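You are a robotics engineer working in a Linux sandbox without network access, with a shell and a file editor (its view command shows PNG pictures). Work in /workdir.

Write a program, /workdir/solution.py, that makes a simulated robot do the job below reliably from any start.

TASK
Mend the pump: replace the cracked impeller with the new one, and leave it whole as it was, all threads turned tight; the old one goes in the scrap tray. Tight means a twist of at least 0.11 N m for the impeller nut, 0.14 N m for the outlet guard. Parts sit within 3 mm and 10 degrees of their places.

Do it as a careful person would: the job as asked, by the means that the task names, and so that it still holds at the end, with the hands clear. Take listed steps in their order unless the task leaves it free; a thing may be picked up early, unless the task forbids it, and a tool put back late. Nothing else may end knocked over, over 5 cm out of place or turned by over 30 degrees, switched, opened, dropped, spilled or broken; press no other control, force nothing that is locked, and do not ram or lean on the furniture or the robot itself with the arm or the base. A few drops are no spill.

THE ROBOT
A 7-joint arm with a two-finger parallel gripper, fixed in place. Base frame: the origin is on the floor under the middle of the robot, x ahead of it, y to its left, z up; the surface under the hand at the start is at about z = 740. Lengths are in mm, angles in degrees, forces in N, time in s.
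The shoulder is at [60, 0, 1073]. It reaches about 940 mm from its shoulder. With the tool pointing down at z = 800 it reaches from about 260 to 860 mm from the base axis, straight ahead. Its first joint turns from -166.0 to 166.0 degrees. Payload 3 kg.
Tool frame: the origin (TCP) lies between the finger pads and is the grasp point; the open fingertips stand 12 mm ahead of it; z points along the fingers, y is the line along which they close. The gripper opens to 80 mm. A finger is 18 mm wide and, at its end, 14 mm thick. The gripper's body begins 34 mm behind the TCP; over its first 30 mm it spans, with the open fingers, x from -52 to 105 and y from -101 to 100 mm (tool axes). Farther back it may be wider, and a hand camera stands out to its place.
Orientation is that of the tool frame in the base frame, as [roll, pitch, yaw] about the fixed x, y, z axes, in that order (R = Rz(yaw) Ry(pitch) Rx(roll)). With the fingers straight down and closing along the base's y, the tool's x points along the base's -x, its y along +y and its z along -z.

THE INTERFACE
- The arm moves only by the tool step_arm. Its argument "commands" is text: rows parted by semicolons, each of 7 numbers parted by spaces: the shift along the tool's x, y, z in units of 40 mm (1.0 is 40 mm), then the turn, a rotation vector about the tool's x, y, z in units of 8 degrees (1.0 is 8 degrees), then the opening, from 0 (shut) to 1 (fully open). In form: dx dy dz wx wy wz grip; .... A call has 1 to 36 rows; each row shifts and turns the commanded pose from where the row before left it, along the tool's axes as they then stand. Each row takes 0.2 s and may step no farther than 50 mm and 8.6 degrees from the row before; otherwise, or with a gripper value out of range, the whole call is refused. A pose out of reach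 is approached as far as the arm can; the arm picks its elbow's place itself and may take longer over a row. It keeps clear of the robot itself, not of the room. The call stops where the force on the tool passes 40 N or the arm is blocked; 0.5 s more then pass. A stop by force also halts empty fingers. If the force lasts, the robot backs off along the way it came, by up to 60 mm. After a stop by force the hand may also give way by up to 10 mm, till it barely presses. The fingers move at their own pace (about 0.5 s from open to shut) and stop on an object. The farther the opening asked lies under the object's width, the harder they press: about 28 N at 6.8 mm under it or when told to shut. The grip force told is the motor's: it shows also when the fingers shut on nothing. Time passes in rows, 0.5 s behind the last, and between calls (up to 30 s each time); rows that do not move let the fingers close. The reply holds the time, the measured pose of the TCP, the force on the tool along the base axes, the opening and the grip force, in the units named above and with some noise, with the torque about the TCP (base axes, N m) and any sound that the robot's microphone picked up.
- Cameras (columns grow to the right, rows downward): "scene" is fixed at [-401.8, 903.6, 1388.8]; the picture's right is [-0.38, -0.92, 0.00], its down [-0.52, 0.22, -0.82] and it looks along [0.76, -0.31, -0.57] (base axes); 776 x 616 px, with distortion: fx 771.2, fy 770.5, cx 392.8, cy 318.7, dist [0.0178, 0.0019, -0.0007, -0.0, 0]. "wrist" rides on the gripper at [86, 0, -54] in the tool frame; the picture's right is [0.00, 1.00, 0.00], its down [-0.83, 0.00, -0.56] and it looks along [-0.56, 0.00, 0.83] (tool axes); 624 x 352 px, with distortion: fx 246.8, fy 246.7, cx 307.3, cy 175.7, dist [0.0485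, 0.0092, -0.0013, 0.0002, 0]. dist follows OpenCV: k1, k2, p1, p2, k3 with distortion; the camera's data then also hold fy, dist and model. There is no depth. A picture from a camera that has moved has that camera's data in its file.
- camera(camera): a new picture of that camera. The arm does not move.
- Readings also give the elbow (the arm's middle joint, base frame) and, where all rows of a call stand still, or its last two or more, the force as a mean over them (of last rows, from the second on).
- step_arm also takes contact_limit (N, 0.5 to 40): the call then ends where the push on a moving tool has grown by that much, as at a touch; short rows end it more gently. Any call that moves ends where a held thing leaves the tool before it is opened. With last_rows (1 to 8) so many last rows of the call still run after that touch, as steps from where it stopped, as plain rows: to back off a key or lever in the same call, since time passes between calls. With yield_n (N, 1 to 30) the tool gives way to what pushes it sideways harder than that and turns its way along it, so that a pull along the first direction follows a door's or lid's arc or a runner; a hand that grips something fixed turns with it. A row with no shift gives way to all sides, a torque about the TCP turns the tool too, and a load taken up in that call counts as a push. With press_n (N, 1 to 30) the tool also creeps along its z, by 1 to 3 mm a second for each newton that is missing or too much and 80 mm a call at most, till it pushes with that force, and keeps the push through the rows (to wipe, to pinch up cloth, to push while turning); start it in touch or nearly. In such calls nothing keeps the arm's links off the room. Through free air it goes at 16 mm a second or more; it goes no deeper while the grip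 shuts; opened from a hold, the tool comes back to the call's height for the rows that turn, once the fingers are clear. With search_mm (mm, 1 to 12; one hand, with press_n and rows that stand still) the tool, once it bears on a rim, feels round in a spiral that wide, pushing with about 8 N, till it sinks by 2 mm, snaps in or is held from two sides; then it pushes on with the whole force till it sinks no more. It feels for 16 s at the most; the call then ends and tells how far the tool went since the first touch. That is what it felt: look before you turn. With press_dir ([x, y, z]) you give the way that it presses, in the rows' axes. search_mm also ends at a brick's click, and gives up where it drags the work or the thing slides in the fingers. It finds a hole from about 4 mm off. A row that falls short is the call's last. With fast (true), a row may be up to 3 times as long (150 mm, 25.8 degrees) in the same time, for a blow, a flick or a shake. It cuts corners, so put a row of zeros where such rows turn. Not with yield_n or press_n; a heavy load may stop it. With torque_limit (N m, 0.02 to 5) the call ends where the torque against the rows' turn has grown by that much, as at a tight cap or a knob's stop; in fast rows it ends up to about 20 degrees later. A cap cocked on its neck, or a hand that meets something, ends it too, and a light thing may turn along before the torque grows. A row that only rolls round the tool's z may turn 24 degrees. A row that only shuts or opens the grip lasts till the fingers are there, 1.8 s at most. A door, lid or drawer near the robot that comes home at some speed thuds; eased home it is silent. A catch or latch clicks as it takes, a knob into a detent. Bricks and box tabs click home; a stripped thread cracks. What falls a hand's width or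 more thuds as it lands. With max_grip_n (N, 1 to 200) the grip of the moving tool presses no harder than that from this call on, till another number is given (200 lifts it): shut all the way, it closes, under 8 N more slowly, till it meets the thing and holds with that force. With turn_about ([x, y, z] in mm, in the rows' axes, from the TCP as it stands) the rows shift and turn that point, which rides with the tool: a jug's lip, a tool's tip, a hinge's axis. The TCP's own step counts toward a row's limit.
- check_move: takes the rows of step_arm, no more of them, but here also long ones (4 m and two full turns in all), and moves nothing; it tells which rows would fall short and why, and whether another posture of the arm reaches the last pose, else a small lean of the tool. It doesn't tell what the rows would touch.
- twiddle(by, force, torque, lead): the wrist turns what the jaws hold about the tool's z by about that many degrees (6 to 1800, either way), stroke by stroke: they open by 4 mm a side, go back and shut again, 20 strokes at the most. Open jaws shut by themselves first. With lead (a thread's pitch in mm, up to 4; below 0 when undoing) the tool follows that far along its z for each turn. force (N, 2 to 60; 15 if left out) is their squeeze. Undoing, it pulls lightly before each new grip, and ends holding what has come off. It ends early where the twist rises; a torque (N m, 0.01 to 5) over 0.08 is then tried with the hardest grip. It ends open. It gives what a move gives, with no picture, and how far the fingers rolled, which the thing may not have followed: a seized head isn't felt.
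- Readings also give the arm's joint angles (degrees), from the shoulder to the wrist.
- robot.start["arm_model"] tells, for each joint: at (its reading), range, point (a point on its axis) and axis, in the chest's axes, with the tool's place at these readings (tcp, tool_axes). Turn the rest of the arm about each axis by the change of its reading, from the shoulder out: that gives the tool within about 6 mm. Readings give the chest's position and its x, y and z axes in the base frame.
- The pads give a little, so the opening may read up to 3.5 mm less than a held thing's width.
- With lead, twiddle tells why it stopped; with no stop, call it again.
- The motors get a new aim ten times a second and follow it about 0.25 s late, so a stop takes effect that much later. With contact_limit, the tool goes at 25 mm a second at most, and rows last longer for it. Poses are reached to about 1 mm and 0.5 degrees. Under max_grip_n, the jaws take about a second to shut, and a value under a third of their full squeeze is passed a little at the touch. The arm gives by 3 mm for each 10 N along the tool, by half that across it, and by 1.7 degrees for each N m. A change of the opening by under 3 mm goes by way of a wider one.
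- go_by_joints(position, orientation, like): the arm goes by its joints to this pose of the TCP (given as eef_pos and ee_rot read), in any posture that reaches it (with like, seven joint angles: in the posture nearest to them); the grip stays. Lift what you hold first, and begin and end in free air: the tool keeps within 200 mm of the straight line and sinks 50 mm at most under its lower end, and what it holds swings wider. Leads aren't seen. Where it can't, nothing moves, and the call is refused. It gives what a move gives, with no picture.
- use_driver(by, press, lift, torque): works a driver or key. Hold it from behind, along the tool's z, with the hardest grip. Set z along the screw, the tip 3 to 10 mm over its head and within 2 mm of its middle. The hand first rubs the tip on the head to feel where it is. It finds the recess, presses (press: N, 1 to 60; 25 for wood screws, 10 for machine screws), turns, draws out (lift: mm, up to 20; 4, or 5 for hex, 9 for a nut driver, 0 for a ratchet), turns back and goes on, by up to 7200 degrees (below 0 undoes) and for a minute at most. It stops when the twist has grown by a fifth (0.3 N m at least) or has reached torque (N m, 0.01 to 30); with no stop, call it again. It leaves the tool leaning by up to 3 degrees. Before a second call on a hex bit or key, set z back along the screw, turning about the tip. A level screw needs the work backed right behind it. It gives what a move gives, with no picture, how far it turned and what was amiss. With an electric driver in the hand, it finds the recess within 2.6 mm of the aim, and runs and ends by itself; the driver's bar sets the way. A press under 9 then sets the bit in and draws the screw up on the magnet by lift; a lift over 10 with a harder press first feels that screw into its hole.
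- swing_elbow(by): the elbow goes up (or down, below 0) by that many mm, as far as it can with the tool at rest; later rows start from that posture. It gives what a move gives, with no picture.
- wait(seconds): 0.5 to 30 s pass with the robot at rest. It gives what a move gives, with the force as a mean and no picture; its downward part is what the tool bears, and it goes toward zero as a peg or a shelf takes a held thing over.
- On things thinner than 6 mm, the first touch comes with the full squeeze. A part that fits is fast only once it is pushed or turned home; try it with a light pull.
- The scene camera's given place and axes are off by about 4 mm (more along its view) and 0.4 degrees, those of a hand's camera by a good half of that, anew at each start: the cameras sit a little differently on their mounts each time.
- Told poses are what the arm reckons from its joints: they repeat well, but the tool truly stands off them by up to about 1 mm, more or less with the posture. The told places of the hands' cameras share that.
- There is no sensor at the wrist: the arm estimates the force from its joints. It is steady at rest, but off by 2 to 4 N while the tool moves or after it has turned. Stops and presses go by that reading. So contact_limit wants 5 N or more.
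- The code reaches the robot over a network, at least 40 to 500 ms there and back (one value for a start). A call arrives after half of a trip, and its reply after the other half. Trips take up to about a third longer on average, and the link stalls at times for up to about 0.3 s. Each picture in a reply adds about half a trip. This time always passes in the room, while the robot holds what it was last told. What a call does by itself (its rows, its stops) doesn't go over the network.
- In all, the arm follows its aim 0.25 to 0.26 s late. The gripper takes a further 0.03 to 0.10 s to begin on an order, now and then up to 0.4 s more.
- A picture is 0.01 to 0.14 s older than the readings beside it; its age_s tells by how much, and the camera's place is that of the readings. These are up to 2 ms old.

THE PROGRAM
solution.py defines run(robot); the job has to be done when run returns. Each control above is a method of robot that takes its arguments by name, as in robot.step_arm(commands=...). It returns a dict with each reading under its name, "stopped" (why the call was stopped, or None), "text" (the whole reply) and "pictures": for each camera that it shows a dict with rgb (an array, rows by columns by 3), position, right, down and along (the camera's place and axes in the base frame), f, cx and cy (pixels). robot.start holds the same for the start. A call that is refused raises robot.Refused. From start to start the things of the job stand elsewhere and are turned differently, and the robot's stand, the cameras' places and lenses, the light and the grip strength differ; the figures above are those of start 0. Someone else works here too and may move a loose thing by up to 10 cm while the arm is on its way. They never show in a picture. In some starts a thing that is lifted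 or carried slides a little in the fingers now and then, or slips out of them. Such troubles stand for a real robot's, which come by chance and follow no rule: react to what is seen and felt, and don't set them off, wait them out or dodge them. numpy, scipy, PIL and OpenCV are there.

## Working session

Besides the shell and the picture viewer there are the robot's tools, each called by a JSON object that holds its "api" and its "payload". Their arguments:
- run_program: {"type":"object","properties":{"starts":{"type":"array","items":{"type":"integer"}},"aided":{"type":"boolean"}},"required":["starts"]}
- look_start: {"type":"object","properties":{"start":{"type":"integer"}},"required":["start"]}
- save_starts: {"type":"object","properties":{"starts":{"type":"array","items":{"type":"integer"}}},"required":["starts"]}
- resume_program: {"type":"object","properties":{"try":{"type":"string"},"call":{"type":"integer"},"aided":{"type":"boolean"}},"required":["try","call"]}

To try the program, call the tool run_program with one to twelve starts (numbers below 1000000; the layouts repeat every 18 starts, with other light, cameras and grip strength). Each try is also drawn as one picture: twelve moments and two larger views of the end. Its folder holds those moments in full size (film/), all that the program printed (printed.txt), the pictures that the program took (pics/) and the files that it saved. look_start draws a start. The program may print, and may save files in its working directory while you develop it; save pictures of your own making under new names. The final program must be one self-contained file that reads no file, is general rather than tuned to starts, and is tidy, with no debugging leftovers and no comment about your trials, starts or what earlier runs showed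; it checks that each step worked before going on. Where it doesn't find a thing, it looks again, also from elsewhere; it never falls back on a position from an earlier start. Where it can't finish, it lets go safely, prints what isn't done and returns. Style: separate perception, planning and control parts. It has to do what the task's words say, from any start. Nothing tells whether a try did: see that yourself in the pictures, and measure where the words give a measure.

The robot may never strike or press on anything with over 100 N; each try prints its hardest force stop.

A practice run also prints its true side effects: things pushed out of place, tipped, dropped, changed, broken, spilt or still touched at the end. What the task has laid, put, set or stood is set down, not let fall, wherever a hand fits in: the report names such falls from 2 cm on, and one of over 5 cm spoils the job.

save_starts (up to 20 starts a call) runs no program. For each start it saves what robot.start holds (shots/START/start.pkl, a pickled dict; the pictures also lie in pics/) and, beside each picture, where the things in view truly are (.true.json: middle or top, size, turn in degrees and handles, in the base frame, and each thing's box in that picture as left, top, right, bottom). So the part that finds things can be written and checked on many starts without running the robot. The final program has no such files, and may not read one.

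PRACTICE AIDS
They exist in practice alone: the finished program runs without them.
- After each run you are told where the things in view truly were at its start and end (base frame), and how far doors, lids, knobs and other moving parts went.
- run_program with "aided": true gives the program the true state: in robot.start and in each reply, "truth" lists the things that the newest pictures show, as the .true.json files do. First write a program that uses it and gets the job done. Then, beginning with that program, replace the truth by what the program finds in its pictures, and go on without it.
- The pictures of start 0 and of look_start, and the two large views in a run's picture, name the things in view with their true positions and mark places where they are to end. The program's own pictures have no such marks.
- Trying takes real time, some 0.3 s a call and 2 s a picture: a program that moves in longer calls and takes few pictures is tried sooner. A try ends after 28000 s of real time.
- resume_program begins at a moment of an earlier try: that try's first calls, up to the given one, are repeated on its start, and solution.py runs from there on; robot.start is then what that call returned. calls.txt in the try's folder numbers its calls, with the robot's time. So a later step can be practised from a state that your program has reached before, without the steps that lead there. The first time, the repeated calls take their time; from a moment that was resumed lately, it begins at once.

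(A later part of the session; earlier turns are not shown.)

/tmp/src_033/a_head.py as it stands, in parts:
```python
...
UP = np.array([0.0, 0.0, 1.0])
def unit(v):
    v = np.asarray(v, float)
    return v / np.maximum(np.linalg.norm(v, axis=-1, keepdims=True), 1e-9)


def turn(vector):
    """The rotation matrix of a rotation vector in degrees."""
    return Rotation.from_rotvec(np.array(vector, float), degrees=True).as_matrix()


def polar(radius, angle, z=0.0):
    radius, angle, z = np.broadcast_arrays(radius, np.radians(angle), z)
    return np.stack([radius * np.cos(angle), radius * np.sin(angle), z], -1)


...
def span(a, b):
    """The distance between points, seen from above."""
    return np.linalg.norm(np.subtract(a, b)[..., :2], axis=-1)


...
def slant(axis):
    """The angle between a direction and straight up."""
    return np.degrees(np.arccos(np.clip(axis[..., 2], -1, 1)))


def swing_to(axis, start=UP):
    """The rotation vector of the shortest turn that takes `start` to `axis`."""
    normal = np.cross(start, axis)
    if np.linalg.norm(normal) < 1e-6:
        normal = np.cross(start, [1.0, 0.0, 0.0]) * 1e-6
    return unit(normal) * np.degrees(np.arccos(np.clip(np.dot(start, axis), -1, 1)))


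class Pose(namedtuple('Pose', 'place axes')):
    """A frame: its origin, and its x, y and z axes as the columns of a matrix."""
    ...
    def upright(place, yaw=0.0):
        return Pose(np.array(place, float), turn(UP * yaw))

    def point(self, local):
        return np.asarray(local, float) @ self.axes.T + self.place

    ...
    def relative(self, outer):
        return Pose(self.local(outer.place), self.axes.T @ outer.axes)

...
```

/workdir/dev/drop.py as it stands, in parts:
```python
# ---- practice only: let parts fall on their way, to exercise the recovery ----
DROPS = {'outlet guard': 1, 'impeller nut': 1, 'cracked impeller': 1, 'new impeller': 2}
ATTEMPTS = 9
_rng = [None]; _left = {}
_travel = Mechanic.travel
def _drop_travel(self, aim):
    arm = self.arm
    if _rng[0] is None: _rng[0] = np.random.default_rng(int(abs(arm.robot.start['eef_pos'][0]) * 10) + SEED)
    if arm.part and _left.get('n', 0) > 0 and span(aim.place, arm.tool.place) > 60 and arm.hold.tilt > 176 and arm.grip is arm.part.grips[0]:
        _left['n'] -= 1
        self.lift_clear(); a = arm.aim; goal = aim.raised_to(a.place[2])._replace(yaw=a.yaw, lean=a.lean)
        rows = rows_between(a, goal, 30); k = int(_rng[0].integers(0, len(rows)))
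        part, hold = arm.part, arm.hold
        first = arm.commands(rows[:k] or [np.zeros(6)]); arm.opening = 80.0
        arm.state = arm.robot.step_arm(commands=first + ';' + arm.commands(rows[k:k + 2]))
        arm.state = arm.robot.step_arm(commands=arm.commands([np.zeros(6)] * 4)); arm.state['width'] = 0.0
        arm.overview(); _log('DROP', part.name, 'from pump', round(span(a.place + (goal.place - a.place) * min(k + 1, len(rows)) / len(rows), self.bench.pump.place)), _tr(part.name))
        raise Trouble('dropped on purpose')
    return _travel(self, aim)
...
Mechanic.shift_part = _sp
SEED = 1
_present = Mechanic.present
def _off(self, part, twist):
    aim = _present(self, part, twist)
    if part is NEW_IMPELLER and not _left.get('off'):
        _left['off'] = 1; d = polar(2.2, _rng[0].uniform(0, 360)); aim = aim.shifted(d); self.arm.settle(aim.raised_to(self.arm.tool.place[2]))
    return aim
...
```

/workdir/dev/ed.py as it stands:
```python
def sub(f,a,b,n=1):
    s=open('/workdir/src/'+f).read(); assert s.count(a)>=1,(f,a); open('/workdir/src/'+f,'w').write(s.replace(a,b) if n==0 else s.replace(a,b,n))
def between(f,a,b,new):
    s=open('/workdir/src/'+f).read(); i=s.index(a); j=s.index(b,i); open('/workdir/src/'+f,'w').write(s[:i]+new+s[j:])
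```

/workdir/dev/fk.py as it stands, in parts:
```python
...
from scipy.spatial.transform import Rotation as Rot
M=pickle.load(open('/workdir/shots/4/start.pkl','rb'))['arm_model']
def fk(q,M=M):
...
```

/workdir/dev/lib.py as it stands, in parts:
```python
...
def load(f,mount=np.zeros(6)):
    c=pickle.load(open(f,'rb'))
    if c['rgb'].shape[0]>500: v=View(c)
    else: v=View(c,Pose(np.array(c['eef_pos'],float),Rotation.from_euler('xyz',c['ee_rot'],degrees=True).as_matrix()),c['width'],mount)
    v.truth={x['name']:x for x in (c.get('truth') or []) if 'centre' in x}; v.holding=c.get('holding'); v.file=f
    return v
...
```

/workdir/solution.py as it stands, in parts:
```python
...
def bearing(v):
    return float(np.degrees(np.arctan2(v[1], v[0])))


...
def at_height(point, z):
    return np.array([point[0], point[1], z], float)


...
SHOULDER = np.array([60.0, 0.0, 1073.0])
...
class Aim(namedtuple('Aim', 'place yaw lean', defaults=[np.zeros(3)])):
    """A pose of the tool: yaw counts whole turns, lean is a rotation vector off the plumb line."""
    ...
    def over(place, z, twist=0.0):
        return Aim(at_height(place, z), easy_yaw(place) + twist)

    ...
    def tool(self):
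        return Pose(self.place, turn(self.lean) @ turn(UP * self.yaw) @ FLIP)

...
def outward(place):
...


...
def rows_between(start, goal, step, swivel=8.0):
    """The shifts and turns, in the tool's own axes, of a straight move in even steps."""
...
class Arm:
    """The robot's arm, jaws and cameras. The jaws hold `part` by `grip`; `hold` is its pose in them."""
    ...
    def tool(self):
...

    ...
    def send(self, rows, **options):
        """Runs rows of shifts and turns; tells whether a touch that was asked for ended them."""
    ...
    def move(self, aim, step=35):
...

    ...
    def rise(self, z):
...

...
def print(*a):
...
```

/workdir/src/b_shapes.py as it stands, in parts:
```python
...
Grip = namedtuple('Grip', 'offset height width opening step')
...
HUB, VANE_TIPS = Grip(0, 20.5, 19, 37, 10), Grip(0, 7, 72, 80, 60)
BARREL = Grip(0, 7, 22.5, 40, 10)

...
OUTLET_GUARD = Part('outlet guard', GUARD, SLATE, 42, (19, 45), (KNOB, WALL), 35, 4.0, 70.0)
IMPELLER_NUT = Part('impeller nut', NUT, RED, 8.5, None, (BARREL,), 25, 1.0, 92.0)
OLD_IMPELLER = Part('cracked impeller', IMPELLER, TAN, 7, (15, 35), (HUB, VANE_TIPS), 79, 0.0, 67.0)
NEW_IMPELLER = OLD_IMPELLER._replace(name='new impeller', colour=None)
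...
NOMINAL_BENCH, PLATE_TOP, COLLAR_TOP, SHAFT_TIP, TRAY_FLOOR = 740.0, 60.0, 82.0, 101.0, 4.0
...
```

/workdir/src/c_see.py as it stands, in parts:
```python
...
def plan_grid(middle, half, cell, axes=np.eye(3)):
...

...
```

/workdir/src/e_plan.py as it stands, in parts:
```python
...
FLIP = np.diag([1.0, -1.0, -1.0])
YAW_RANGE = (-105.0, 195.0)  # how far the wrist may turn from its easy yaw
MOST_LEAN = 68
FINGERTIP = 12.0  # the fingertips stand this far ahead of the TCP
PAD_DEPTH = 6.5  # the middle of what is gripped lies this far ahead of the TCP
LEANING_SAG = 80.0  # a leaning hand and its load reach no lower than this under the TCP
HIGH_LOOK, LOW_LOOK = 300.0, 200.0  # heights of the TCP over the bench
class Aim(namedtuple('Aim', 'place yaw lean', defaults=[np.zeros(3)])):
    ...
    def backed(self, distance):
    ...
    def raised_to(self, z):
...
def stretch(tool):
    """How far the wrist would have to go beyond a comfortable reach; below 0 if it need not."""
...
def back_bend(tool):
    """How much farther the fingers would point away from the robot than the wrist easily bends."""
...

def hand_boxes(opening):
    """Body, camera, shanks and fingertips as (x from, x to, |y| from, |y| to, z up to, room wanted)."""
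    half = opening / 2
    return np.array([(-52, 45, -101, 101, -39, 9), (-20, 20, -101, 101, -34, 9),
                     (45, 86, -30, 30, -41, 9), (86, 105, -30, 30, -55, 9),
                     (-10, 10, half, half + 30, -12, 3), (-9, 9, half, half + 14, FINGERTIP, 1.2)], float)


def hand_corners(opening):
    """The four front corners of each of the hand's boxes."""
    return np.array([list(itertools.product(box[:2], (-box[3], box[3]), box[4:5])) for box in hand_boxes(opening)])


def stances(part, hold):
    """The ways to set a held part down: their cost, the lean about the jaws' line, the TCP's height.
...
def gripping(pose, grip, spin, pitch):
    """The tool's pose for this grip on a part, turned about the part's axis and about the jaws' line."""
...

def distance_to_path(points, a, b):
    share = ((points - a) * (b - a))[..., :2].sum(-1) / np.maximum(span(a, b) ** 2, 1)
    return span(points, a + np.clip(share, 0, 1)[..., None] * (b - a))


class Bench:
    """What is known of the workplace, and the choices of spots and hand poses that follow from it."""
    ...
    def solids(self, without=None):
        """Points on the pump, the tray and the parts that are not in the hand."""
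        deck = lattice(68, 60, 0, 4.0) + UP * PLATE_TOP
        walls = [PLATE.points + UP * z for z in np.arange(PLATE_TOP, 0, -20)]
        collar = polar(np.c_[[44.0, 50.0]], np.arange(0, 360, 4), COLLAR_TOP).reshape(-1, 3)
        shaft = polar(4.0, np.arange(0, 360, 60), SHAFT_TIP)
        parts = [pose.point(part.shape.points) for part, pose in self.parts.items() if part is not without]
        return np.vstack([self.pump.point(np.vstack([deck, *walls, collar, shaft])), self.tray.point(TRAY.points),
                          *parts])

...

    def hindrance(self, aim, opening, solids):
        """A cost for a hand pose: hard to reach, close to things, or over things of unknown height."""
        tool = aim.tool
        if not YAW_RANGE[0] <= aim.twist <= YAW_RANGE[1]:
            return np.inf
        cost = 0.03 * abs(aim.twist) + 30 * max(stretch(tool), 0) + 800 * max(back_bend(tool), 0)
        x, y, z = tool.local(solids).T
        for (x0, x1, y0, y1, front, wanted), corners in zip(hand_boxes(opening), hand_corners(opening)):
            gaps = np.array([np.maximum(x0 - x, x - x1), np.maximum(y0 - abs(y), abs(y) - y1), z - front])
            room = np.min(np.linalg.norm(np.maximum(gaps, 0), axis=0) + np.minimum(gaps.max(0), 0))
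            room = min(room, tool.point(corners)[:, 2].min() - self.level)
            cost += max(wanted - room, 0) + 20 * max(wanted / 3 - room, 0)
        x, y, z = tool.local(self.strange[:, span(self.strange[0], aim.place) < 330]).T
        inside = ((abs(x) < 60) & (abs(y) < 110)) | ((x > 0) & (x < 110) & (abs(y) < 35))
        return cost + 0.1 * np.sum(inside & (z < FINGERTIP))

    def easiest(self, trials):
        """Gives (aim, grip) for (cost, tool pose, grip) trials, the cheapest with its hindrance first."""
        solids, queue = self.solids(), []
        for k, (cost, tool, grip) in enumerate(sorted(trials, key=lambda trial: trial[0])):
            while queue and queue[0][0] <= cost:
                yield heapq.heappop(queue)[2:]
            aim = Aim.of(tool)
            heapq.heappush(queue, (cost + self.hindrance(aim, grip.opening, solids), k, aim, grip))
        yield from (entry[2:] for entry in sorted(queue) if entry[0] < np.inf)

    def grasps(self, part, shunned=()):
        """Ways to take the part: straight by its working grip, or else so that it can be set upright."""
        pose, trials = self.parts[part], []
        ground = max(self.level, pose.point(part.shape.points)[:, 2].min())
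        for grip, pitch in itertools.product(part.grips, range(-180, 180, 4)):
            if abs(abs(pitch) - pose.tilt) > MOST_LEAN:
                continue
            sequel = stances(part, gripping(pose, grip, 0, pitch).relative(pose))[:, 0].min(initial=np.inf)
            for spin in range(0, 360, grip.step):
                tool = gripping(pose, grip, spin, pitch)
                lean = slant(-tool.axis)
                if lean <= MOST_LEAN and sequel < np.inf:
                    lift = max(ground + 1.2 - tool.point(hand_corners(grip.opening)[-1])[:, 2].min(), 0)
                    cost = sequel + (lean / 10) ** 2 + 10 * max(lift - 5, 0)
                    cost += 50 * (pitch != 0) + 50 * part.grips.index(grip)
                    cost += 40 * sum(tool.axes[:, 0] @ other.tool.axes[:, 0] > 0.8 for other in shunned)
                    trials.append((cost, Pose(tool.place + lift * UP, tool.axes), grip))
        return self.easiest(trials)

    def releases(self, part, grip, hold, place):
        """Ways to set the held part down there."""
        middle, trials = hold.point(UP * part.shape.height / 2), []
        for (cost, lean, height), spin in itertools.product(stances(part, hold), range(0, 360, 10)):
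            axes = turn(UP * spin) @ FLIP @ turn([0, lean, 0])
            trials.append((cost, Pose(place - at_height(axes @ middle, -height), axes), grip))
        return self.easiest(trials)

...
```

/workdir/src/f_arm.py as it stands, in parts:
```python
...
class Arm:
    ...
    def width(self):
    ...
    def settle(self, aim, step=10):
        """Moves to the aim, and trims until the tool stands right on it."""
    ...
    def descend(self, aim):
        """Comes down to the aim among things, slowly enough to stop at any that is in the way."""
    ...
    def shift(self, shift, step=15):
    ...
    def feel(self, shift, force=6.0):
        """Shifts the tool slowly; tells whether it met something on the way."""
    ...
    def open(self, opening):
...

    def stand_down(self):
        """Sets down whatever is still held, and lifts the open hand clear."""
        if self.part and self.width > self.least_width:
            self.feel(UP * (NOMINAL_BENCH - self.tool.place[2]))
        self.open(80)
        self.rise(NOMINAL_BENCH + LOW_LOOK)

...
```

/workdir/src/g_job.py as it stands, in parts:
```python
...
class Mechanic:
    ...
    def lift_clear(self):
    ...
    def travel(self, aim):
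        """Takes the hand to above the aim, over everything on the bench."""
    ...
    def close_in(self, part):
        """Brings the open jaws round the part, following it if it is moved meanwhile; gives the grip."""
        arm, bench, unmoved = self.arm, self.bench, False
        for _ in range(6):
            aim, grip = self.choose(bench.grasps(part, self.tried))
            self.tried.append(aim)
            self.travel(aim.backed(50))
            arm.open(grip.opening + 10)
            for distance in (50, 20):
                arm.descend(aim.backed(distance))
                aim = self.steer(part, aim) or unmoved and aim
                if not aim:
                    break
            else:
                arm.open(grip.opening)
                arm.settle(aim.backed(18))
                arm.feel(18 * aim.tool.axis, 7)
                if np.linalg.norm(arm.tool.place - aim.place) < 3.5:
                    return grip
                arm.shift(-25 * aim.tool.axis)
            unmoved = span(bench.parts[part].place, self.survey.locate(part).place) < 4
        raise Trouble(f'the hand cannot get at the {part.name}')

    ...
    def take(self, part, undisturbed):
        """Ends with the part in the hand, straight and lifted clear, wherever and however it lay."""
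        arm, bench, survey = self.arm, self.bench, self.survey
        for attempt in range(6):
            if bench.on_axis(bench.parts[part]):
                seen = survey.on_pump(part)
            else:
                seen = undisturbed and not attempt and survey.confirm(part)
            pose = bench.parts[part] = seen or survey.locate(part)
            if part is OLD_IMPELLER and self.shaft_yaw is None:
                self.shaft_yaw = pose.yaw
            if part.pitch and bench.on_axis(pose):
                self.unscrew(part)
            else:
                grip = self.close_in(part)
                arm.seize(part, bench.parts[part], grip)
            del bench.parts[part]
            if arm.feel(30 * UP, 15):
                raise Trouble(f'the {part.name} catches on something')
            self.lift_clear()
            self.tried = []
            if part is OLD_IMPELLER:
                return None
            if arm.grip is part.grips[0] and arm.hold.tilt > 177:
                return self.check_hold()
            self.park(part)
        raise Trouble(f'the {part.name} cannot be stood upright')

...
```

{"api": "run_program", "payload": {"starts": [7], "aided": true}}

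```text
start 7: the program ran to its end; ended at 964 s after 591 calls; force stops 0; side effects: none; picture: runs/037_start7/film.png
truly, at the start (base frame, mm): new impeller middle [391.0, 386.0, 752.0], turned 7.0 degrees; impeller nut middle [290.0, 502.0, 839.0], turned -45.0 degrees; outlet guard middle [290.0, 502.0, 840.0], turned -45.0 degrees; cracked impeller middle [290.0, 502.0, 819.0], turned -45.0 degrees; scrap tray top [111.0, 578.0, 744.0], turned -56.0 degrees; red plug middle [558.0, 195.0, 747.0], turned 17.0 degrees; yellow plug middle [591.0, 228.0, 747.0], turned 17.0 degrees; green plug middle [526.0, 163.0, 747.0], turned 17.0 degrees; blue plug middle [493.0, 130.0, 747.0], turned 17.0 degrees; pump unit leaflet middle [522.0, 649.0, 873.0], turned -50.0 degrees
truly, at the end (base frame, mm): new impeller middle [290.0, 502.0, 819.0], turned -166.0 degrees; impeller nut middle [242.0, 693.0, 747.0], turned 21.0 degrees; outlet guard middle [549.0, 343.0, 770.0], turned -80.0 degrees; cracked impeller middle [118.0, 557.0, 756.0], turned -101.0 degrees; scrap tray top [112.0, 577.0, 744.0], turned -56.0 degrees; scrap tray middle [112.0, 577.0, 755.0], turned -56.0 degrees; pump unit leaflet middle [522.0, 649.0, 873.0], turned -50.0 degrees; yellow plug middle [591.0, 228.0, 747.0], turned 17.0 degrees
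961 The pump is mended.
```

```bash
cd /workdir; ls runs | tail -3; grep -E "choose|DROP|find_lying" runs/037_start7/log.txt | sed -e 's/#[0-9]* [0-9.]*s//g' | head -9 | cut -c1-150; awk '$2>=258 && $2<=300' runs/037_start7/moves.txt | cut -c1-150 | head -14; sed -n '175,192p' runs/035_start7/calls.txt | tr '\n' ';'
```

```text
035_start9
036_start7
037_start7
  117.0 choose  (<[239.4 696.9 796.6] tw -36 lean 0> grip34)  w33.9 z918.1 
  121.8 DROP outlet guard from pump 144 TRUE [193.0, 777.0] [740.0, 800.0] yaw -114.0 tilt 180
  151.1 find_lying outlet guard (0.57 <[193.8 777.1 801.1] tilt 180 yaw -166>)  w52.0 z931.9 TRUE [193.0, 777.0] [740.0, 800.0] yaw -114.0 tilt 180
  151.1 choose  (<[225.5 741.3 798.4] tw -31 lean 36> grip4.4)  w52.0 z931.9 
  195.6 choose  (<[541.  397.2 794. ] tw 120 lean 54> grip4.4)  w5.1 z942.4 
  244.3 find_lying outlet guard (0.69 <[525.6 360.4 790.1] tilt 90 yaw 148>)  w28.1 z905.4 TRUE [554.0, 350.0] [722.0, 859.0] yaw 70.0 tilt 90
  244.3 choose  (<[576.7 342.9 795.1] tw -58 lean 40> grip34)  w28.1 z905.4 
  285.5 choose  (<[544.9 344.  795.7] tw -55 lean 50> grip34)  w33.5 z943.0 
  331.2 find_lying outlet guard (0.70 <[550.3 341.6 740.3] tilt 0 yaw 23>)  w51.6 z896.8 TRUE [550.0, 342.0] [740.0, 800.0] yaw 143.0 tilt 0
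161 258.2 step_arm [608. 340. 943.] [-165.  -37.  151.] J[ 21.  50.   7.  62.  15. 102.  50.] E1215 F[1.6, 0.7, -0.9] w28.1 
162 259.4 step_arm [608. 340. 943.] [-165.  -37.  151.] J[ 21.  50.   7.  62.  15. 102.  50.] E1215 F[1.3, 0.5, -1.2] w62.1 
163 264.5 step_arm [608. 340. 833.] [-165.  -37.  151.] J[22. 58.  6. 64. 14. 93. 47.] E1172 F[1.0, -1.6, 1.1] w62.1 
165 266.9 step_arm [589. 342. 810.] [-166.  -37.  151.] J[22. 56.  7. 71. 15. 88. 46.] E1181 F[0.7, 1.2, 0.2] w62.1 
166 267.9 step_arm [591. 341. 811.] [-165.  -37.  150.] J[22. 56.  6. 71. 15. 88. 47.] E1181 F[-0.4, 0.9, -1.0] w62.1 
167 268.8 step_arm [589. 341. 810.] [-166.  -37.  151.] J[22. 56.  7. 71. 15. 88. 46.] E1182 F[0.6, 1.1, 0.0] w62.1 
168 269.8 step_arm [590. 342. 811.] [-165.  -37.  151.] J[22. 56.  6. 70. 15. 88. 46.] E1181 F[0.7, 1.1, -1.3] w62.1 
169 270.7 step_arm [590. 342. 810.] [-165.  -37.  151.] J[22. 56.  6. 70. 15. 88. 46.] E1180 F[0.7, 0.8, -1.1] w62.1 
170 271.7 step_arm [589. 342. 810.] [-165.  -38.  151.] J[22. 56.  7. 70. 15. 88. 46.] E1179 F[1.3, 0.6, -0.8] w62.1 
172 273.2 step_arm [590. 341. 810.] [-165.  -38.  151.] J[22. 56.  7. 70. 15. 88. 46.] E1180 F[0.6, 0.7, -0.9] w52.1 
173 274.2 step_arm [589. 342. 809.] [-165.  -37.  151.] J[22. 56.  6. 71. 15. 88. 46.] E1181 F[0.5, 0.3, -0.1] w52.1 
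174 275.1 step_arm [588. 342. 809.] [-165.  -37.  151.] J[22. 56.  6. 71. 15. 88. 46.] E1181 F[0.6, -0.1, -0.6] w52.1 
175 277.8 step_arm [577. 342. 794.] [-165.  -37.  151.] J[23. 56.  7. 74. 15. 85. 46.] E1184 F[-0.3, 0.9, 0.0] w52.1 
176 279.5 step_arm [577. 343. 794.] [-165.  -37.  151.] J[22. 55.  7. 75. 15. 84. 46.] E1185 F[-0.6, 1.7, -0.6] w33.7 
175 265.8 s check_move;176 266.9 s step_arm;177 270.0 s step_arm;178 271.5 s step_arm;179 273.7 s step_arm;180 274.8 s step_arm;181 280.2 s step_arm;182 281.2 s step_arm;183 282.1 s step_arm;184 283.0 s step_arm;185 284.1 s step_arm;186 285.1 s step_arm;187 286.2 s step_arm;188 288.3 s step_arm;189 289.4 s step_arm;190 290.3 s step_arm;191 290.6 s camera;192 291.7 s step_arm;
```

```bash
cd /workdir; cat src/[a-g]_*.py > solution.py; cat >> solution.py <<'E'
def run(robot):
    np.set_printoptions(suppress=True, precision=1, linewidth=200)
    arm = Arm(robot); arm.opening = arm.width
    def st(t): print(t, arm.state['joint angles'], arm.state['elbow'], arm.tool.place, round(arm.aim.twist), arm.aim.lean)
    st('start')
    aim = arm.aim._replace(place=at_height(arm.tool.place, 829))
    arm.send(rows_between(arm.aim, aim, 20), contact_limit=12); st('down'); print(arm.state['text'][:150])
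    arm.move(aim, 10); st('trim')
    arm.state = robot.swing_elbow(by=300); st('swung')
    arm.move(aim, 10); st('trim')
E
```

```text
(no output)
```

{"api": "resume_program", "payload": {"try": "035_start7", "call": 180, "aided": true}}

```text
start 7: the program ran to its end; ended at 283 s after 4 calls; force stops 0; side effects: none; picture: runs/038_start7/film.png
truly, at the start (base frame, mm): new impeller middle [391.0, 386.0, 752.0], turned 7.0 degrees; impeller nut middle [290.0, 502.0, 839.0], turned -45.0 degrees; outlet guard middle [290.0, 502.0, 840.0], turned -45.0 degrees; cracked impeller middle [290.0, 502.0, 819.0], turned -45.0 degrees; scrap tray top [111.0, 578.0, 744.0], turned -56.0 degrees; red plug middle [558.0, 195.0, 747.0], turned 17.0 degrees; yellow plug middle [591.0, 228.0, 747.0], turned 17.0 degrees; green plug middle [526.0, 163.0, 747.0], turned 17.0 degrees; blue plug middle [493.0, 130.0, 747.0], turned 17.0 degrees; pump unit leaflet middle [522.0, 649.0, 873.0], turned -50.0 degrees
truly, at the end (base frame, mm): outlet guard middle [550.0, 339.0, 790.0], turned 70.0 degrees; yellow plug middle [591.0, 228.0, 747.0], turned 17.0 degrees; red plug middle [558.0, 195.0, 747.0], turned 17.0 degrees; green plug middle [526.0, 163.0, 747.0], turned 17.0 degrees; blue plug middle [493.0, 130.0, 747.0], turned 17.0 degrees; pump unit leaflet middle [522.0, 649.0, 873.0], turned -50.0 degrees
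start [25.8, 66.6, 3.7, 31.8, 11.2, 123.5, 60.5] [348.1, 145.1, 1123.1] [608.1 339.2 942.6] -61 [-7.8 43.4  0. ]
down [26.1, 71.5, 3.0, 39.2, 10.3, 111.4, 57.5] [351.0, 147.1, 1095.0] [607.9 338.4 829.4] -61 [-7.8 43.4  0. ]
t: 280.1
eef_pos: [607.9, 338.4, 829.4]
ee_rot: [-148.4, -32.5, 141.3]
ft_force: [0.4, 1.1, -0.3]
wrist_torque: [-0.18, 0.05, 0.16]
width: 62.0
finger
trim [26.2, 71.9, 3.0, 38.7, 10.3, 111.6, 57.6] [351.1, 148.1, 1093.0] [607.6 339.3 828.5] -61 [-7.8 43.4  0. ]
swung [26.2, 71.9, 3.0, 38.7, 10.3, 111.6, 57.6] [351.1, 148.1, 1093.0] [607.7 339.3 828.7] -61 [-7.8 43.4  0. ]
trim [26.2, 72.5, 3.0, 37.3, 10.3, 112.3, 57.7] [350.8, 148.0, 1089.1] [608.9 339.7 830. ] -61 [-7.8 43.4  0. ]
```

```bash
cd /workdir; cat src/[a-g]_*.py > solution.py; cat >> solution.py <<'E'
def run(robot):
    np.set_printoptions(suppress=True, precision=1, linewidth=200)
    arm = Arm(robot); arm.opening = arm.width
    def st(t): print(t, arm.state['joint angles'], arm.state['elbow'], arm.tool.place, round(arm.aim.twist), arm.aim.lean)
    st('start')
    arm.state = robot.swing_elbow(by=300); st('swung')
    arm.state = robot.swing_elbow(by=300); st('swung')
    arm.rise(1080); st('risen')
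    aim = Aim.over(SHOULDER + 480 * outward(arm.tool.place), 1080)
    rot = Rotation.from_matrix(aim.tool.axes).as_euler('xyz', degrees=True)
    arm.state = robot.go_by_joints(position=list(aim.place), orientation=list(rot), like=[bearing(aim.place - SHOULDER), 0, 0, 110, 0, 60, 0]); st('joints')
E
```

```text
(no output)
```

{"api": "resume_program", "payload": {"try": "035_start7", "call": 215, "aided": true}}

```text
start 7: the program ran to its end; ended at 332 s after 4 calls; force stops 0; side effects: none; picture: runs/039_start7/film.png
truly, at the start (base frame, mm): new impeller middle [391.0, 386.0, 752.0], turned 7.0 degrees; impeller nut middle [290.0, 502.0, 839.0], turned -45.0 degrees; outlet guard middle [290.0, 502.0, 840.0], turned -45.0 degrees; cracked impeller middle [290.0, 502.0, 819.0], turned -45.0 degrees; scrap tray top [111.0, 578.0, 744.0], turned -56.0 degrees; red plug middle [558.0, 195.0, 747.0], turned 17.0 degrees; yellow plug middle [591.0, 228.0, 747.0], turned 17.0 degrees; green plug middle [526.0, 163.0, 747.0], turned 17.0 degrees; blue plug middle [493.0, 130.0, 747.0], turned 17.0 degrees; pump unit leaflet middle [522.0, 649.0, 873.0], turned -50.0 degrees
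truly, at the end (base frame, mm): new impeller middle [391.0, 386.0, 752.0], turned 7.0 degrees; impeller nut middle [290.0, 502.0, 839.0], turned -45.0 degrees; outlet guard middle [563.0, 360.0, 790.0], turned 77.0 degrees; cracked impeller middle [290.0, 502.0, 819.0], turned -45.0 degrees; scrap tray top [111.0, 578.0, 744.0], turned -56.0 degrees; green plug middle [543.0, 170.0, 747.0], turned -164.0 degrees; red plug middle [577.0, 205.0, 747.0], turned -158.0 degrees; yellow plug middle [591.0, 228.0, 747.0], turned 17.0 degrees; blue plug middle [493.0, 130.0, 747.0], turned 17.0 degrees; pump unit leaflet middle [522.0, 649.0, 873.0], turned -50.0 degrees
start [-29.0, 95.9, 71.8, 85.0, -158.8, -31.3, 4.9] [371.0, -83.1, 1015.0] [574.2 393.3 919.9] 102 [86.3 -6.7  0. ]
swung [-29.0, 95.9, 71.8, 84.9, -158.8, -31.3, 4.9] [370.9, -82.1, 1015.0] [574.2 393.3 919.9] 102 [86.3 -6.7  0. ]
swung [-29.0, 95.9, 71.8, 84.9, -158.8, -31.3, 4.9] [370.9, -82.1, 1015.0] [574.3 393.3 919.9] 102 [86.3 -6.7  0. ]
risen [-32.6, 74.8, 71.9, 96.8, -134.4, -31.2, -3.6] [365.1, -101.9, 1131.1] [ 567.3  388.2 1070.4] 105 [88.3 -6.9  0. ]
joints [34.9, -12.0, 2.4, 130.8, 0.6, 61.1, -0.3] [70.0, 11.0, 1399.2] [ 440.9  291.6 1079.9] 0 [ 0.1 -0.   0. ]
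```

```bash
cd /workdir; cat > /tmp/t1.py <<'E'
exec(open('/workdir/dev/lib.py').read())
import re
def P(p,r): return Pose(np.array(p,float),Rotation.from_euler('xyz',r,degrees=True).as_matrix())
t=P([607.9,338.4,829.4],[-148.4,-32.5,141.3]); print(stretch(t),stretch(Pose(t.place+UP*113,t.axes)),stretch(Pose(t.place+50*t.axis,t.axes)))
rows=[]
for l in open('/workdir/runs/037_start7/moves.txt'):
    g=re.findall(r'\[([^\]]*)\]',l); v=[np.array(x.replace(',',' ').split(),float) for x in g[:3]]
    rows.append((v[2][3],stretch(P(v[0],v[1])),v[2][2],v[2][4],v[2][5]))
rows=np.array(rows)
for lo in range(20,90,8):
    k=(rows[:,0]>=lo)&(rows[:,0]<lo+8)
    if k.any(): print(lo,k.sum(),rows[k,1].min().round(),rows[k,1].max().round())
print(rows[:,2:].min(0),rows[:,2:].max(0))
d=pickle.load(open('/workdir/shots/0/start.pkl','rb')); print([j['range'] for j in d['arm_model']['joints']] if 'joints' in d['arm_model'] else d['arm_model'])
E
python3 /tmp/t1.py
```

```text
12.91554405369152 16.083479556496854 -17.492530818607293
20 1 16.0 16.0
28 2 16.0 16.0
44 6 -2.0 2.0
52 6 -2.0 -1.0
60 5 -29.0 -17.0
68 12 -45.0 -33.0
76 20 -70.0 -47.0
84 30 -96.0 -70.0
[-76. -89.   4.] [ 38.  39. 102.]
{'at': [45.51, -16.73, 0.23, 140.42, 0.09, 56.3, 45.7], 'range': [[-164.0, 164.0], [-99.0, 99.0], [-164.0, 164.0], [6.0, 174.0], [-164.0, 164.0], [-33.0, 179.0], [-209.0, 119.0]], 'point': [[60.0, 0.0, 0.0], [60.0, 0.0, 0.0], [-3.8, -64.9, 302.6], [51.4, -8.3, 326.4], [306.5, 253.1, 182.1], [306.5, 253.1, 182.1], [368.0, 316.1, 75.1]], 'axis': [[0.0, 0.0, 1.0], [-0.7133, 0.7008, 0.0], [-0.2018, -0.2054, 0.9577], [-0.716, 0.6981, -0.0012], [0.5813, 0.5954, -0.5546], [-0.7154, 0.6987, 0.0002], [0.0, 0.0003, -1.0]], 'slides': [False, False, False, False, False, False, False], 'tcp': [368.0, 316.1, -24.9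], 'tool_axes': [[-1.0, 0.0004, 0.0], [0.0004, 1.0, 0.0003], [0.0, 0.0003, -1.0]]}
```

```bash
cd /workdir; python3 - <<'E'
exec(open('/workdir/dev/ed.py').read())
sub('e_plan.py','''        tool = aim.tool
        if not YAW_RANGE[0] <= aim.twist <= YAW_RANGE[1]:
            return np.inf
        cost = 0.03 * abs(aim.twist) + 30 * max(stretch(tool), 0) + 800 * max(back_bend(tool), 0)
''','''        tool, before = aim.tool, aim.backed(APPROACH)
        strain = max(stretch(stop.tool) for stop in (aim, before, before.raised_to(self.level + LOW_LOOK)))
        if strain > 8 or not YAW_RANGE[0] <= aim.twist <= YAW_RANGE[1]:
            return np.inf
        cost = 0.03 * abs(aim.twist) + 30 * max(strain, 0) + 800 * max(back_bend(tool), 0)
''')
sub('e_plan.py',"            cost += max(wanted - room, 0) + 20 * max(wanted / 3 - room, 0)\n","            cost += max(wanted - room, 0) + 20 * max(wanted / 3 - room, 0) + 200 * max(-room, 0)\n")
sub('e_plan.py',"LEANING_SAG = ","APPROACH = 50.0  # the hand comes at a part along its fingers, from this far off\nLEANING_SAG = ")
sub('g_job.py',"self.travel(aim.backed(50))","self.travel(aim.backed(APPROACH))")
sub('g_job.py',"for distance in (50, 20):","for distance in (APPROACH, 20):")
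sub('g_job.py',"                arm.settle(aim.backed(18))\n                arm.feel(18","                arm.descend(aim.backed(18))\n                arm.feel(18")
sub('b_shapes.py',"BARREL = Grip(0, 7, 22.5, 40, 10)","BARREL, PINCH = Grip(0, 7, 22.5, 40, 10), Grip(0, 7, 20.5, 30, 10)")
between('e_plan.py','    def grasps(self, part, shunned=()):','    def releases(','''    def grasps(self, part, tried=()):
        """Ways to take the part; those like the aims that were tried before come later."""
        pose = self.parts[part]
        trials = itertools.chain(proper_grasps(part, pose), pinches(pose) if part is IMPELLER_NUT else ())
        return self.easiest((cost + 40 * sum(tool.axes[:, 0] @ aim.tool.axes[:, 0] > 0.8 for aim in tried), tool, grip)
                            for cost, tool, grip in trials)

''')
sub('e_plan.py','''def distance_to_path(''','''def proper_grasps(part, pose):
    """Gives (cost, tool pose, grip): straight by the working grip, or else so that the part can be set upright."""
    ground = pose.point(part.shape.points)[:, 2].min()
    for grip, pitch in itertools.product(part.grips, range(-180, 180, 4)):
        if abs(abs(pitch) - pose.tilt) > MOST_LEAN:
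            continue
        sequel = stances(part, gripping(pose, grip, 0, pitch).relative(pose))[:, 0].min(initial=np.inf)
        for spin in range(0, 360, grip.step):
            tool = gripping(pose, grip, spin, pitch)
            lean = slant(-tool.axis)
            if lean <= MOST_LEAN and sequel < np.inf:
                lift = max(ground + 1.2 - tool.point(hand_corners(grip.opening)[-1])[:, 2].min(), 0)
                cost = sequel + (lean / 10) ** 2 + 10 * max(lift - 5, 0) + 50 * (pitch != 0)
                yield cost + 50 * part.grips.index(grip), Pose(tool.place + lift * UP, tool.axes), grip


def pinches(pose):
    """Gives (cost, tool pose, grip) for plucking the nut from a tight place with the fingertips, anyhow."""
    middle = pose.point(UP * PINCH.height)
    for spin, aside, depth in itertools.product(range(0, 360, PINCH.step), (-6, -3, 0, 3, 6), (5, 2, 0, -2)):
        axes = turn(UP * spin) @ FLIP
        yield 450 + 8 * (abs(aside) - depth), Pose(middle + axes @ [aside, 0, depth - FINGERTIP], axes), PINCH


def distance_to_path(''')
sub('f_arm.py','''    def stand_down(self):''','''    def untangle(self):
        """Takes an arm that is stretched out, or whose wrist has flipped over, back to its usual posture."""
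        elbow, forearm = self.state['joint angles'][3:5]
        if elbow < 38 or abs(forearm) > 120:
            aim = Aim.over(SHOULDER + 480 * outward(self.tool.place), SHOULDER[2] + 70)
            self.rise(aim.place[2])
            angles = Rotation.from_matrix(aim.tool.axes).as_euler('xyz', degrees=True)
            self.state = self.robot.go_by_joints(position=aim.place.tolist(), orientation=angles.tolist(),
                                                 like=[bearing(aim.place - SHOULDER), 0, 0, 120, 0, 60, 0])

    def stand_down(self):''')
sub('g_job.py','''        self.lift_clear()

    def shift_part''','''        self.lift_clear()
        arm.untangle()

    def shift_part''')
E
cat dev/test_plan.py | head -30; cat > /tmp/t1.py <<'E'
exec(open('/workdir/dev/lib.py').read())
def bench(p,tray):
    pump=Pose.upright([*p,740.],-45); grid=plan_grid(pump.place,450,3)
    b=Bench(pump,Pose.upright([*tray,740.],-59),Pose.upright([498,230,740.]),grid,span(grid,pump.place)<300); del b.parts[OUTLET_GUARD]; return b
def show(b,part):
    t=time.time(); g=list(itertools.islice(b.grasps(part),3))
    for aim,grip in g: print(aim.place,round(aim.twist),round(np.linalg.norm(aim.lean)),grip.width,round(b.hindrance(aim,grip.opening,b.solids()),1))
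    print(round(time.time()-t,1),'s')
b=bench((325,467),(103,574)); b.parts[OLD_IMPELLER]=Pose.upright([325,467,807.],-45)
f=np.array([302,446.5,819.8]); b.parts[IMPELLER_NUT]=Pose(f,turn(swing_to(unit([.85,-.33,.45])))); show(b,IMPELLER_NUT)
b.parts[IMPELLER_NUT]=Pose(np.array([325+40,467,819.6]),turn(swing_to(unit([-.96,0,.27])))); show(b,IMPELLER_NUT)
del b.parts[OLD_IMPELLER]
for r in (22,27,33): b.parts[IMPELLER_NUT]=Pose.upright([325+r,467,800.]); show(b,IMPELLER_NUT)
b.parts[IMPELLER_NUT]=Pose.upright([425,367,740.]); show(b,IMPELLER_NUT)
E
python3 /tmp/t1.py
```

```text
import sys; sys.path.insert(0,'/workdir/dev')
from lib import *
MT=pickle.load(open('/workdir/dev/mounts.pkl','rb')); ims=[]; BS={}
for run in RUNS[:12]:
    g,m=MT[run]
    V=[load(f,m) for f in files(run,'cal')]; S=[load(f,m) for f in files(run,'survey')]; sc=load(files(run,'scene')[0])
    pl=find_plate(V+S[:1],at_height(g,800)); pump=Pose(at_height(g,740),pl.axes)
    grid=plan_grid(pump.place,450,3); s,spare=find_standing(NEW_IMPELLER,S,g,400,740); t0=time.time()
    B=Bench(pump,find_tray(S,g,400,740)[1],spare,grid,bare_bench(S+V[:1]+[sc],grid,pump)); BS[run]=(pump,B.tray,spare,grid,B.bare.copy())
    im=sum(v.flatten(grid)[0]*v.flatten(grid)[1][...,None] for v in S)/np.maximum(1,sum(v.flatten(grid)[1] for v in S))[...,None]
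    im=np.ascontiguousarray(im[:,:,::-1].clip(0,255).astype(np.uint8)); im[B.bare]=im[B.bare]*0.8+np.array([0,40,0])
    px=lambda p: ((np.asarray(p)[...,:2]-grid[0,0,:2])/3).round().astype(np.int32)
    for q in px(B.strange[0]): im[q[1],q[0]]=(255,0,255)
    def hand(a,c):
        cv2.polylines(im,[px(a.tool.point([(-52,-101,-34),(-52,101,-34),(45,101,-34),(45,30,-34),(105,30,-34),(105,-30,-34),(45,-30,-34),(45,-101,-34)]))],True,c,1)
    o=[]; d=lambda a,gr: (round(a.twist),round(np.linalg.norm(a.lean)),round(B.hindrance(a,gr.opening,B.solids())),round(span(B.lookout(a.place),a.place)),round(B.lookout(a.place)[2]))
    for part,c in ((OUTLET_GUARD,(255,0,0)),(IMPELLER_NUT,(0,0,255))):
        B.parts.pop(part,None); sp=B.free_spot(part,pump.place); a,gr=next(B.releases(part,part.grips[0],Pose(UP*working_height(part),FLIP),sp)); o.append(d(a,gr)); B.parts[part]=Pose.upright(sp)
        cv2.circle(im,tuple(px(sp)),int(part.shape.radius/3),c,2); hand(a,c)
    a,gr=next(B.releases(OLD_IMPELLER,HUB,Pose(UP*27,FLIP),B.tray.place+UP*4)); hand(a,(0,255,255)); o.append(d(a,gr))
    a,gr=next(B.grasps(NEW_IMPELLER)); hand(a,(255,255,255)); o.append(d(a,gr))
    print(run[-7:],round(s,2),o,round(time.time()-t0,1)); ims.append(im[::-1])
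pickle.dump({k:(tuple(a),tuple(b),tuple(c),d,e) for k,(a,b,c,d,e) in BS.items()},open('/workdir/dev/benches.pkl','wb'))
sheet(ims[:12],4)
[307.85 444.23 834.9 ] -1 0 20.5 0.3
[307.85 444.23 834.9 ] 9 0 20.5 0.6
[307.85 444.23 834.9 ] -11 0 20.5 0.6
0.7 s
[358.26 467.   835.5 ] -7 0 20.5 0.2
[358.26 467.   835.5 ] -17 0 20.5 0.5
[358.26 467.   835.5 ] -27 0 20.5 0.8
0.7 s
[345.65 467.   814.81] -59 12 22.5 13.8
[345.65 467.   814.81] 121 12 22.5 15.7
[345.21 467.   815.22] -59 16 22.5 23.9
0.4 s
[349. 467. 814.] -58 0 20.5 8.6
[349. 467. 814.] 122 0 20.5 10.5
[346. 467. 814.] -59 0 20.5 3.8
1.0 s
[358.31 467.85 814.34] 13 8 22.5 1.8
[358.46 468.27 814.81] 13 12 22.5 0.4
[358.31 466.15 814.34] 53 8 22.5 2.6
0.2 s
[425.  367.  753.5] 85 0 22.5 2.5
[425.  367.  753.5] 95 0 22.5 2.8
[425.  367.  753.5] 75 0 22.5 7.9
0.1 s
```

```bash
cd /workdir; python3 - <<'E'
exec(open('/workdir/dev/ed.py').read())
between('e_plan.py','def hand_boxes(opening):','def hand_corners','''def hand_boxes(opening, width=0.0):
    """Body, camera, shanks and fingertips as (x from, x to, |y| from, |y| to, z up to, room wanted).

    The fingertips' box takes in their way to a thing of this width.
    """
    half = opening / 2
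    return np.array([(-52, 45, -101, 101, -39, 9), (-20, 20, -101, 101, -34, 9),
                     (45, 86, -30, 30, -41, 9), (86, 105, -30, 30, -55, 9),
                     (-10, 10, half, half + 30, -12, 3), (-9, 9, width / 2 + 4, half + 14, FINGERTIP, 1.2)], float)


''')
sub('e_plan.py',"def hindrance(self, aim, opening, solids):","def hindrance(self, aim, grip, solids):")
sub('e_plan.py',"        for (x0, x1, y0, y1, front, wanted), corners in zip(hand_boxes(opening), hand_corners(opening)):","        boxes = zip(hand_boxes(grip.opening, grip.width), hand_corners(grip.opening))\n        for (x0, x1, y0, y1, front, wanted), corners in boxes:")
sub('e_plan.py',"self.hindrance(aim, grip.opening, solids)","self.hindrance(aim, grip, solids)")
sub('e_plan.py',"        shaft = polar(4.0, np.arange(0, 360, 60), SHAFT_TIP)\n","        shaft = polar(np.c_[[9.0, 4, 4, 3]], np.arange(0, 360, 30), np.c_[[67, 80, 92, SHAFT_TIP]]).reshape(-1, 3)\n")
E
sed -i 's/b.hindrance(aim,grip.opening,/b.hindrance(aim,grip,/' /tmp/t1.py; cat >> /tmp/t1.py <<'E'
show(b,NEW_IMPELLER); b.parts[OLD_IMPELLER]=Pose.upright([325,467,807.],-45); show(b,OLD_IMPELLER)
b.parts[OUTLET_GUARD]=Pose.upright([525,367,740.]); show(b,OUTLET_GUARD)
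b.parts[OUTLET_GUARD]=Pose(np.array([525,367,801.]),FLIP); show(b,OUTLET_GUARD)
b.parts[NEW_IMPELLER]=Pose(np.array([498,230,765.]),FLIP); show(b,NEW_IMPELLER)
E
python3 /tmp/t1.py
```

```text
[307.85 444.23 834.9 ] -1 0 20.5 0.3
[307.85 444.23 834.9 ] 9 0 20.5 0.6
[307.85 444.23 834.9 ] -11 0 20.5 0.6
0.7 s
[358.26 467.   835.5 ] -7 0 20.5 0.2
[358.26 467.   835.5 ] -17 0 20.5 0.5
[358.26 467.   835.5 ] -27 0 20.5 0.8
0.7 s
[345.65 467.   814.81] -59 12 22.5 13.4
[345.65 467.   814.81] 121 12 22.5 15.3
[345.21 467.   815.22] -59 16 22.5 18.0
0.4 s
[349. 467. 814.] -58 0 20.5 8.5
[349. 467. 814.] 122 0 20.5 10.4
[346. 467. 814.] -59 0 20.5 3.8
0.9 s
[359.54 462.76 816.08] 53 44 22.5 370.8
[359.65 462.46 815.92] 53 48 22.5 382.4
[359.04 469.87 816.02] 12 28 22.5 459.6
1.2 s
[425.  367.  753.5] 85 0 22.5 2.5
[425.  367.  753.5] 95 0 22.5 2.8
[425.  367.  753.5] 75 0 22.5 7.9
0.1 s
[498. 230. 767.] -28 0 19 3.8
[498. 230. 767.] -18 0 19 5.9
[498. 230. 767.] -8 0 19 7.4
0.1 s
[325. 467. 834.] 5 0 19 0.1
[325. 467. 834.] -5 0 19 0.2
[325. 467. 834.] 15 0 19 0.4
0.1 s
[525.  367.  796.5] -58 0 34 1.7
[525.  367.  796.5] -68 0 34 3.0
[525.  367.  796.5] -78 0 34 5.8
0.2 s
[512.97 320.79 798.26] -45 36 4.4 1.8
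[505.13 323.58 798.26] -56 36 4.4 2.1
[497.89 327.69 798.26] -67 36 4.4 2.5
0.9 s
[499.91 226.69 763.26] 93 36 72 31.3
[496.09 226.69 763.26] 33 36 72 125.1
[494.18 230.   763.26] -28 36 72 186.6
0.4 s
```

```bash
cd /workdir; python3 - <<'E'
exec(open('/workdir/dev/ed.py').read())
sub('e_plan.py',"200 * max(-room, 0)","1000 * max(-room, 0)")
sub('e_plan.py',"(-6, -3, 0, 3, 6)","(-7, -4, 0, 4, 7)")
sub('b_shapes.py',"Grip(0, 7, 20.5, 30, 10)","Grip(0, 7, 20.5, 29, 10)")
sub('../dev/drop.py',"        part, hold = arm.part, arm.hold\n","""        part, hold = arm.part, arm.hold
        if _rng[0].random() < STATIC.get(part.name, 0):
            if span(goal.place, self.bench.pump.place) < 5: arm.move(goal, 30)
            arm.shift(polar(_rng[0].uniform(0, 4), _rng[0].uniform(0, 360))); rows, k = [np.zeros(6)] * 2, 0; a = goal = arm.aim
""")
sub('../dev/drop.py',"ATTEMPTS = 9\n","ATTEMPTS = 9\nSTATIC = {'impeller nut': 0.7, 'new impeller': 0.3, 'outlet guard': 0.2, 'cracked impeller': 0.2}\n")
sub('../dev/drop.py',"if part is NEW_IMPELLER and not _left.get('off'):","if part is NEW_IMPELLER and OFF and not _left.get('off'):")
sub('../dev/drop.py',"SEED = 1","SEED = 2; OFF = False")
sub('../dev/drop.py',"'impeller nut': 1,","'impeller nut': 2,")
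E
python3 /tmp/t1.py | sed -n 17,20p; dev/build.sh dev dev/drop.py
```

```text
[351. 467. 814.] -58 0 20.5 834.8
[351. 467. 814.] 122 0 20.5 836.7
[351. 467. 817.] -58 0 20.5 833.4
1.2 s
1612 solution.py
```

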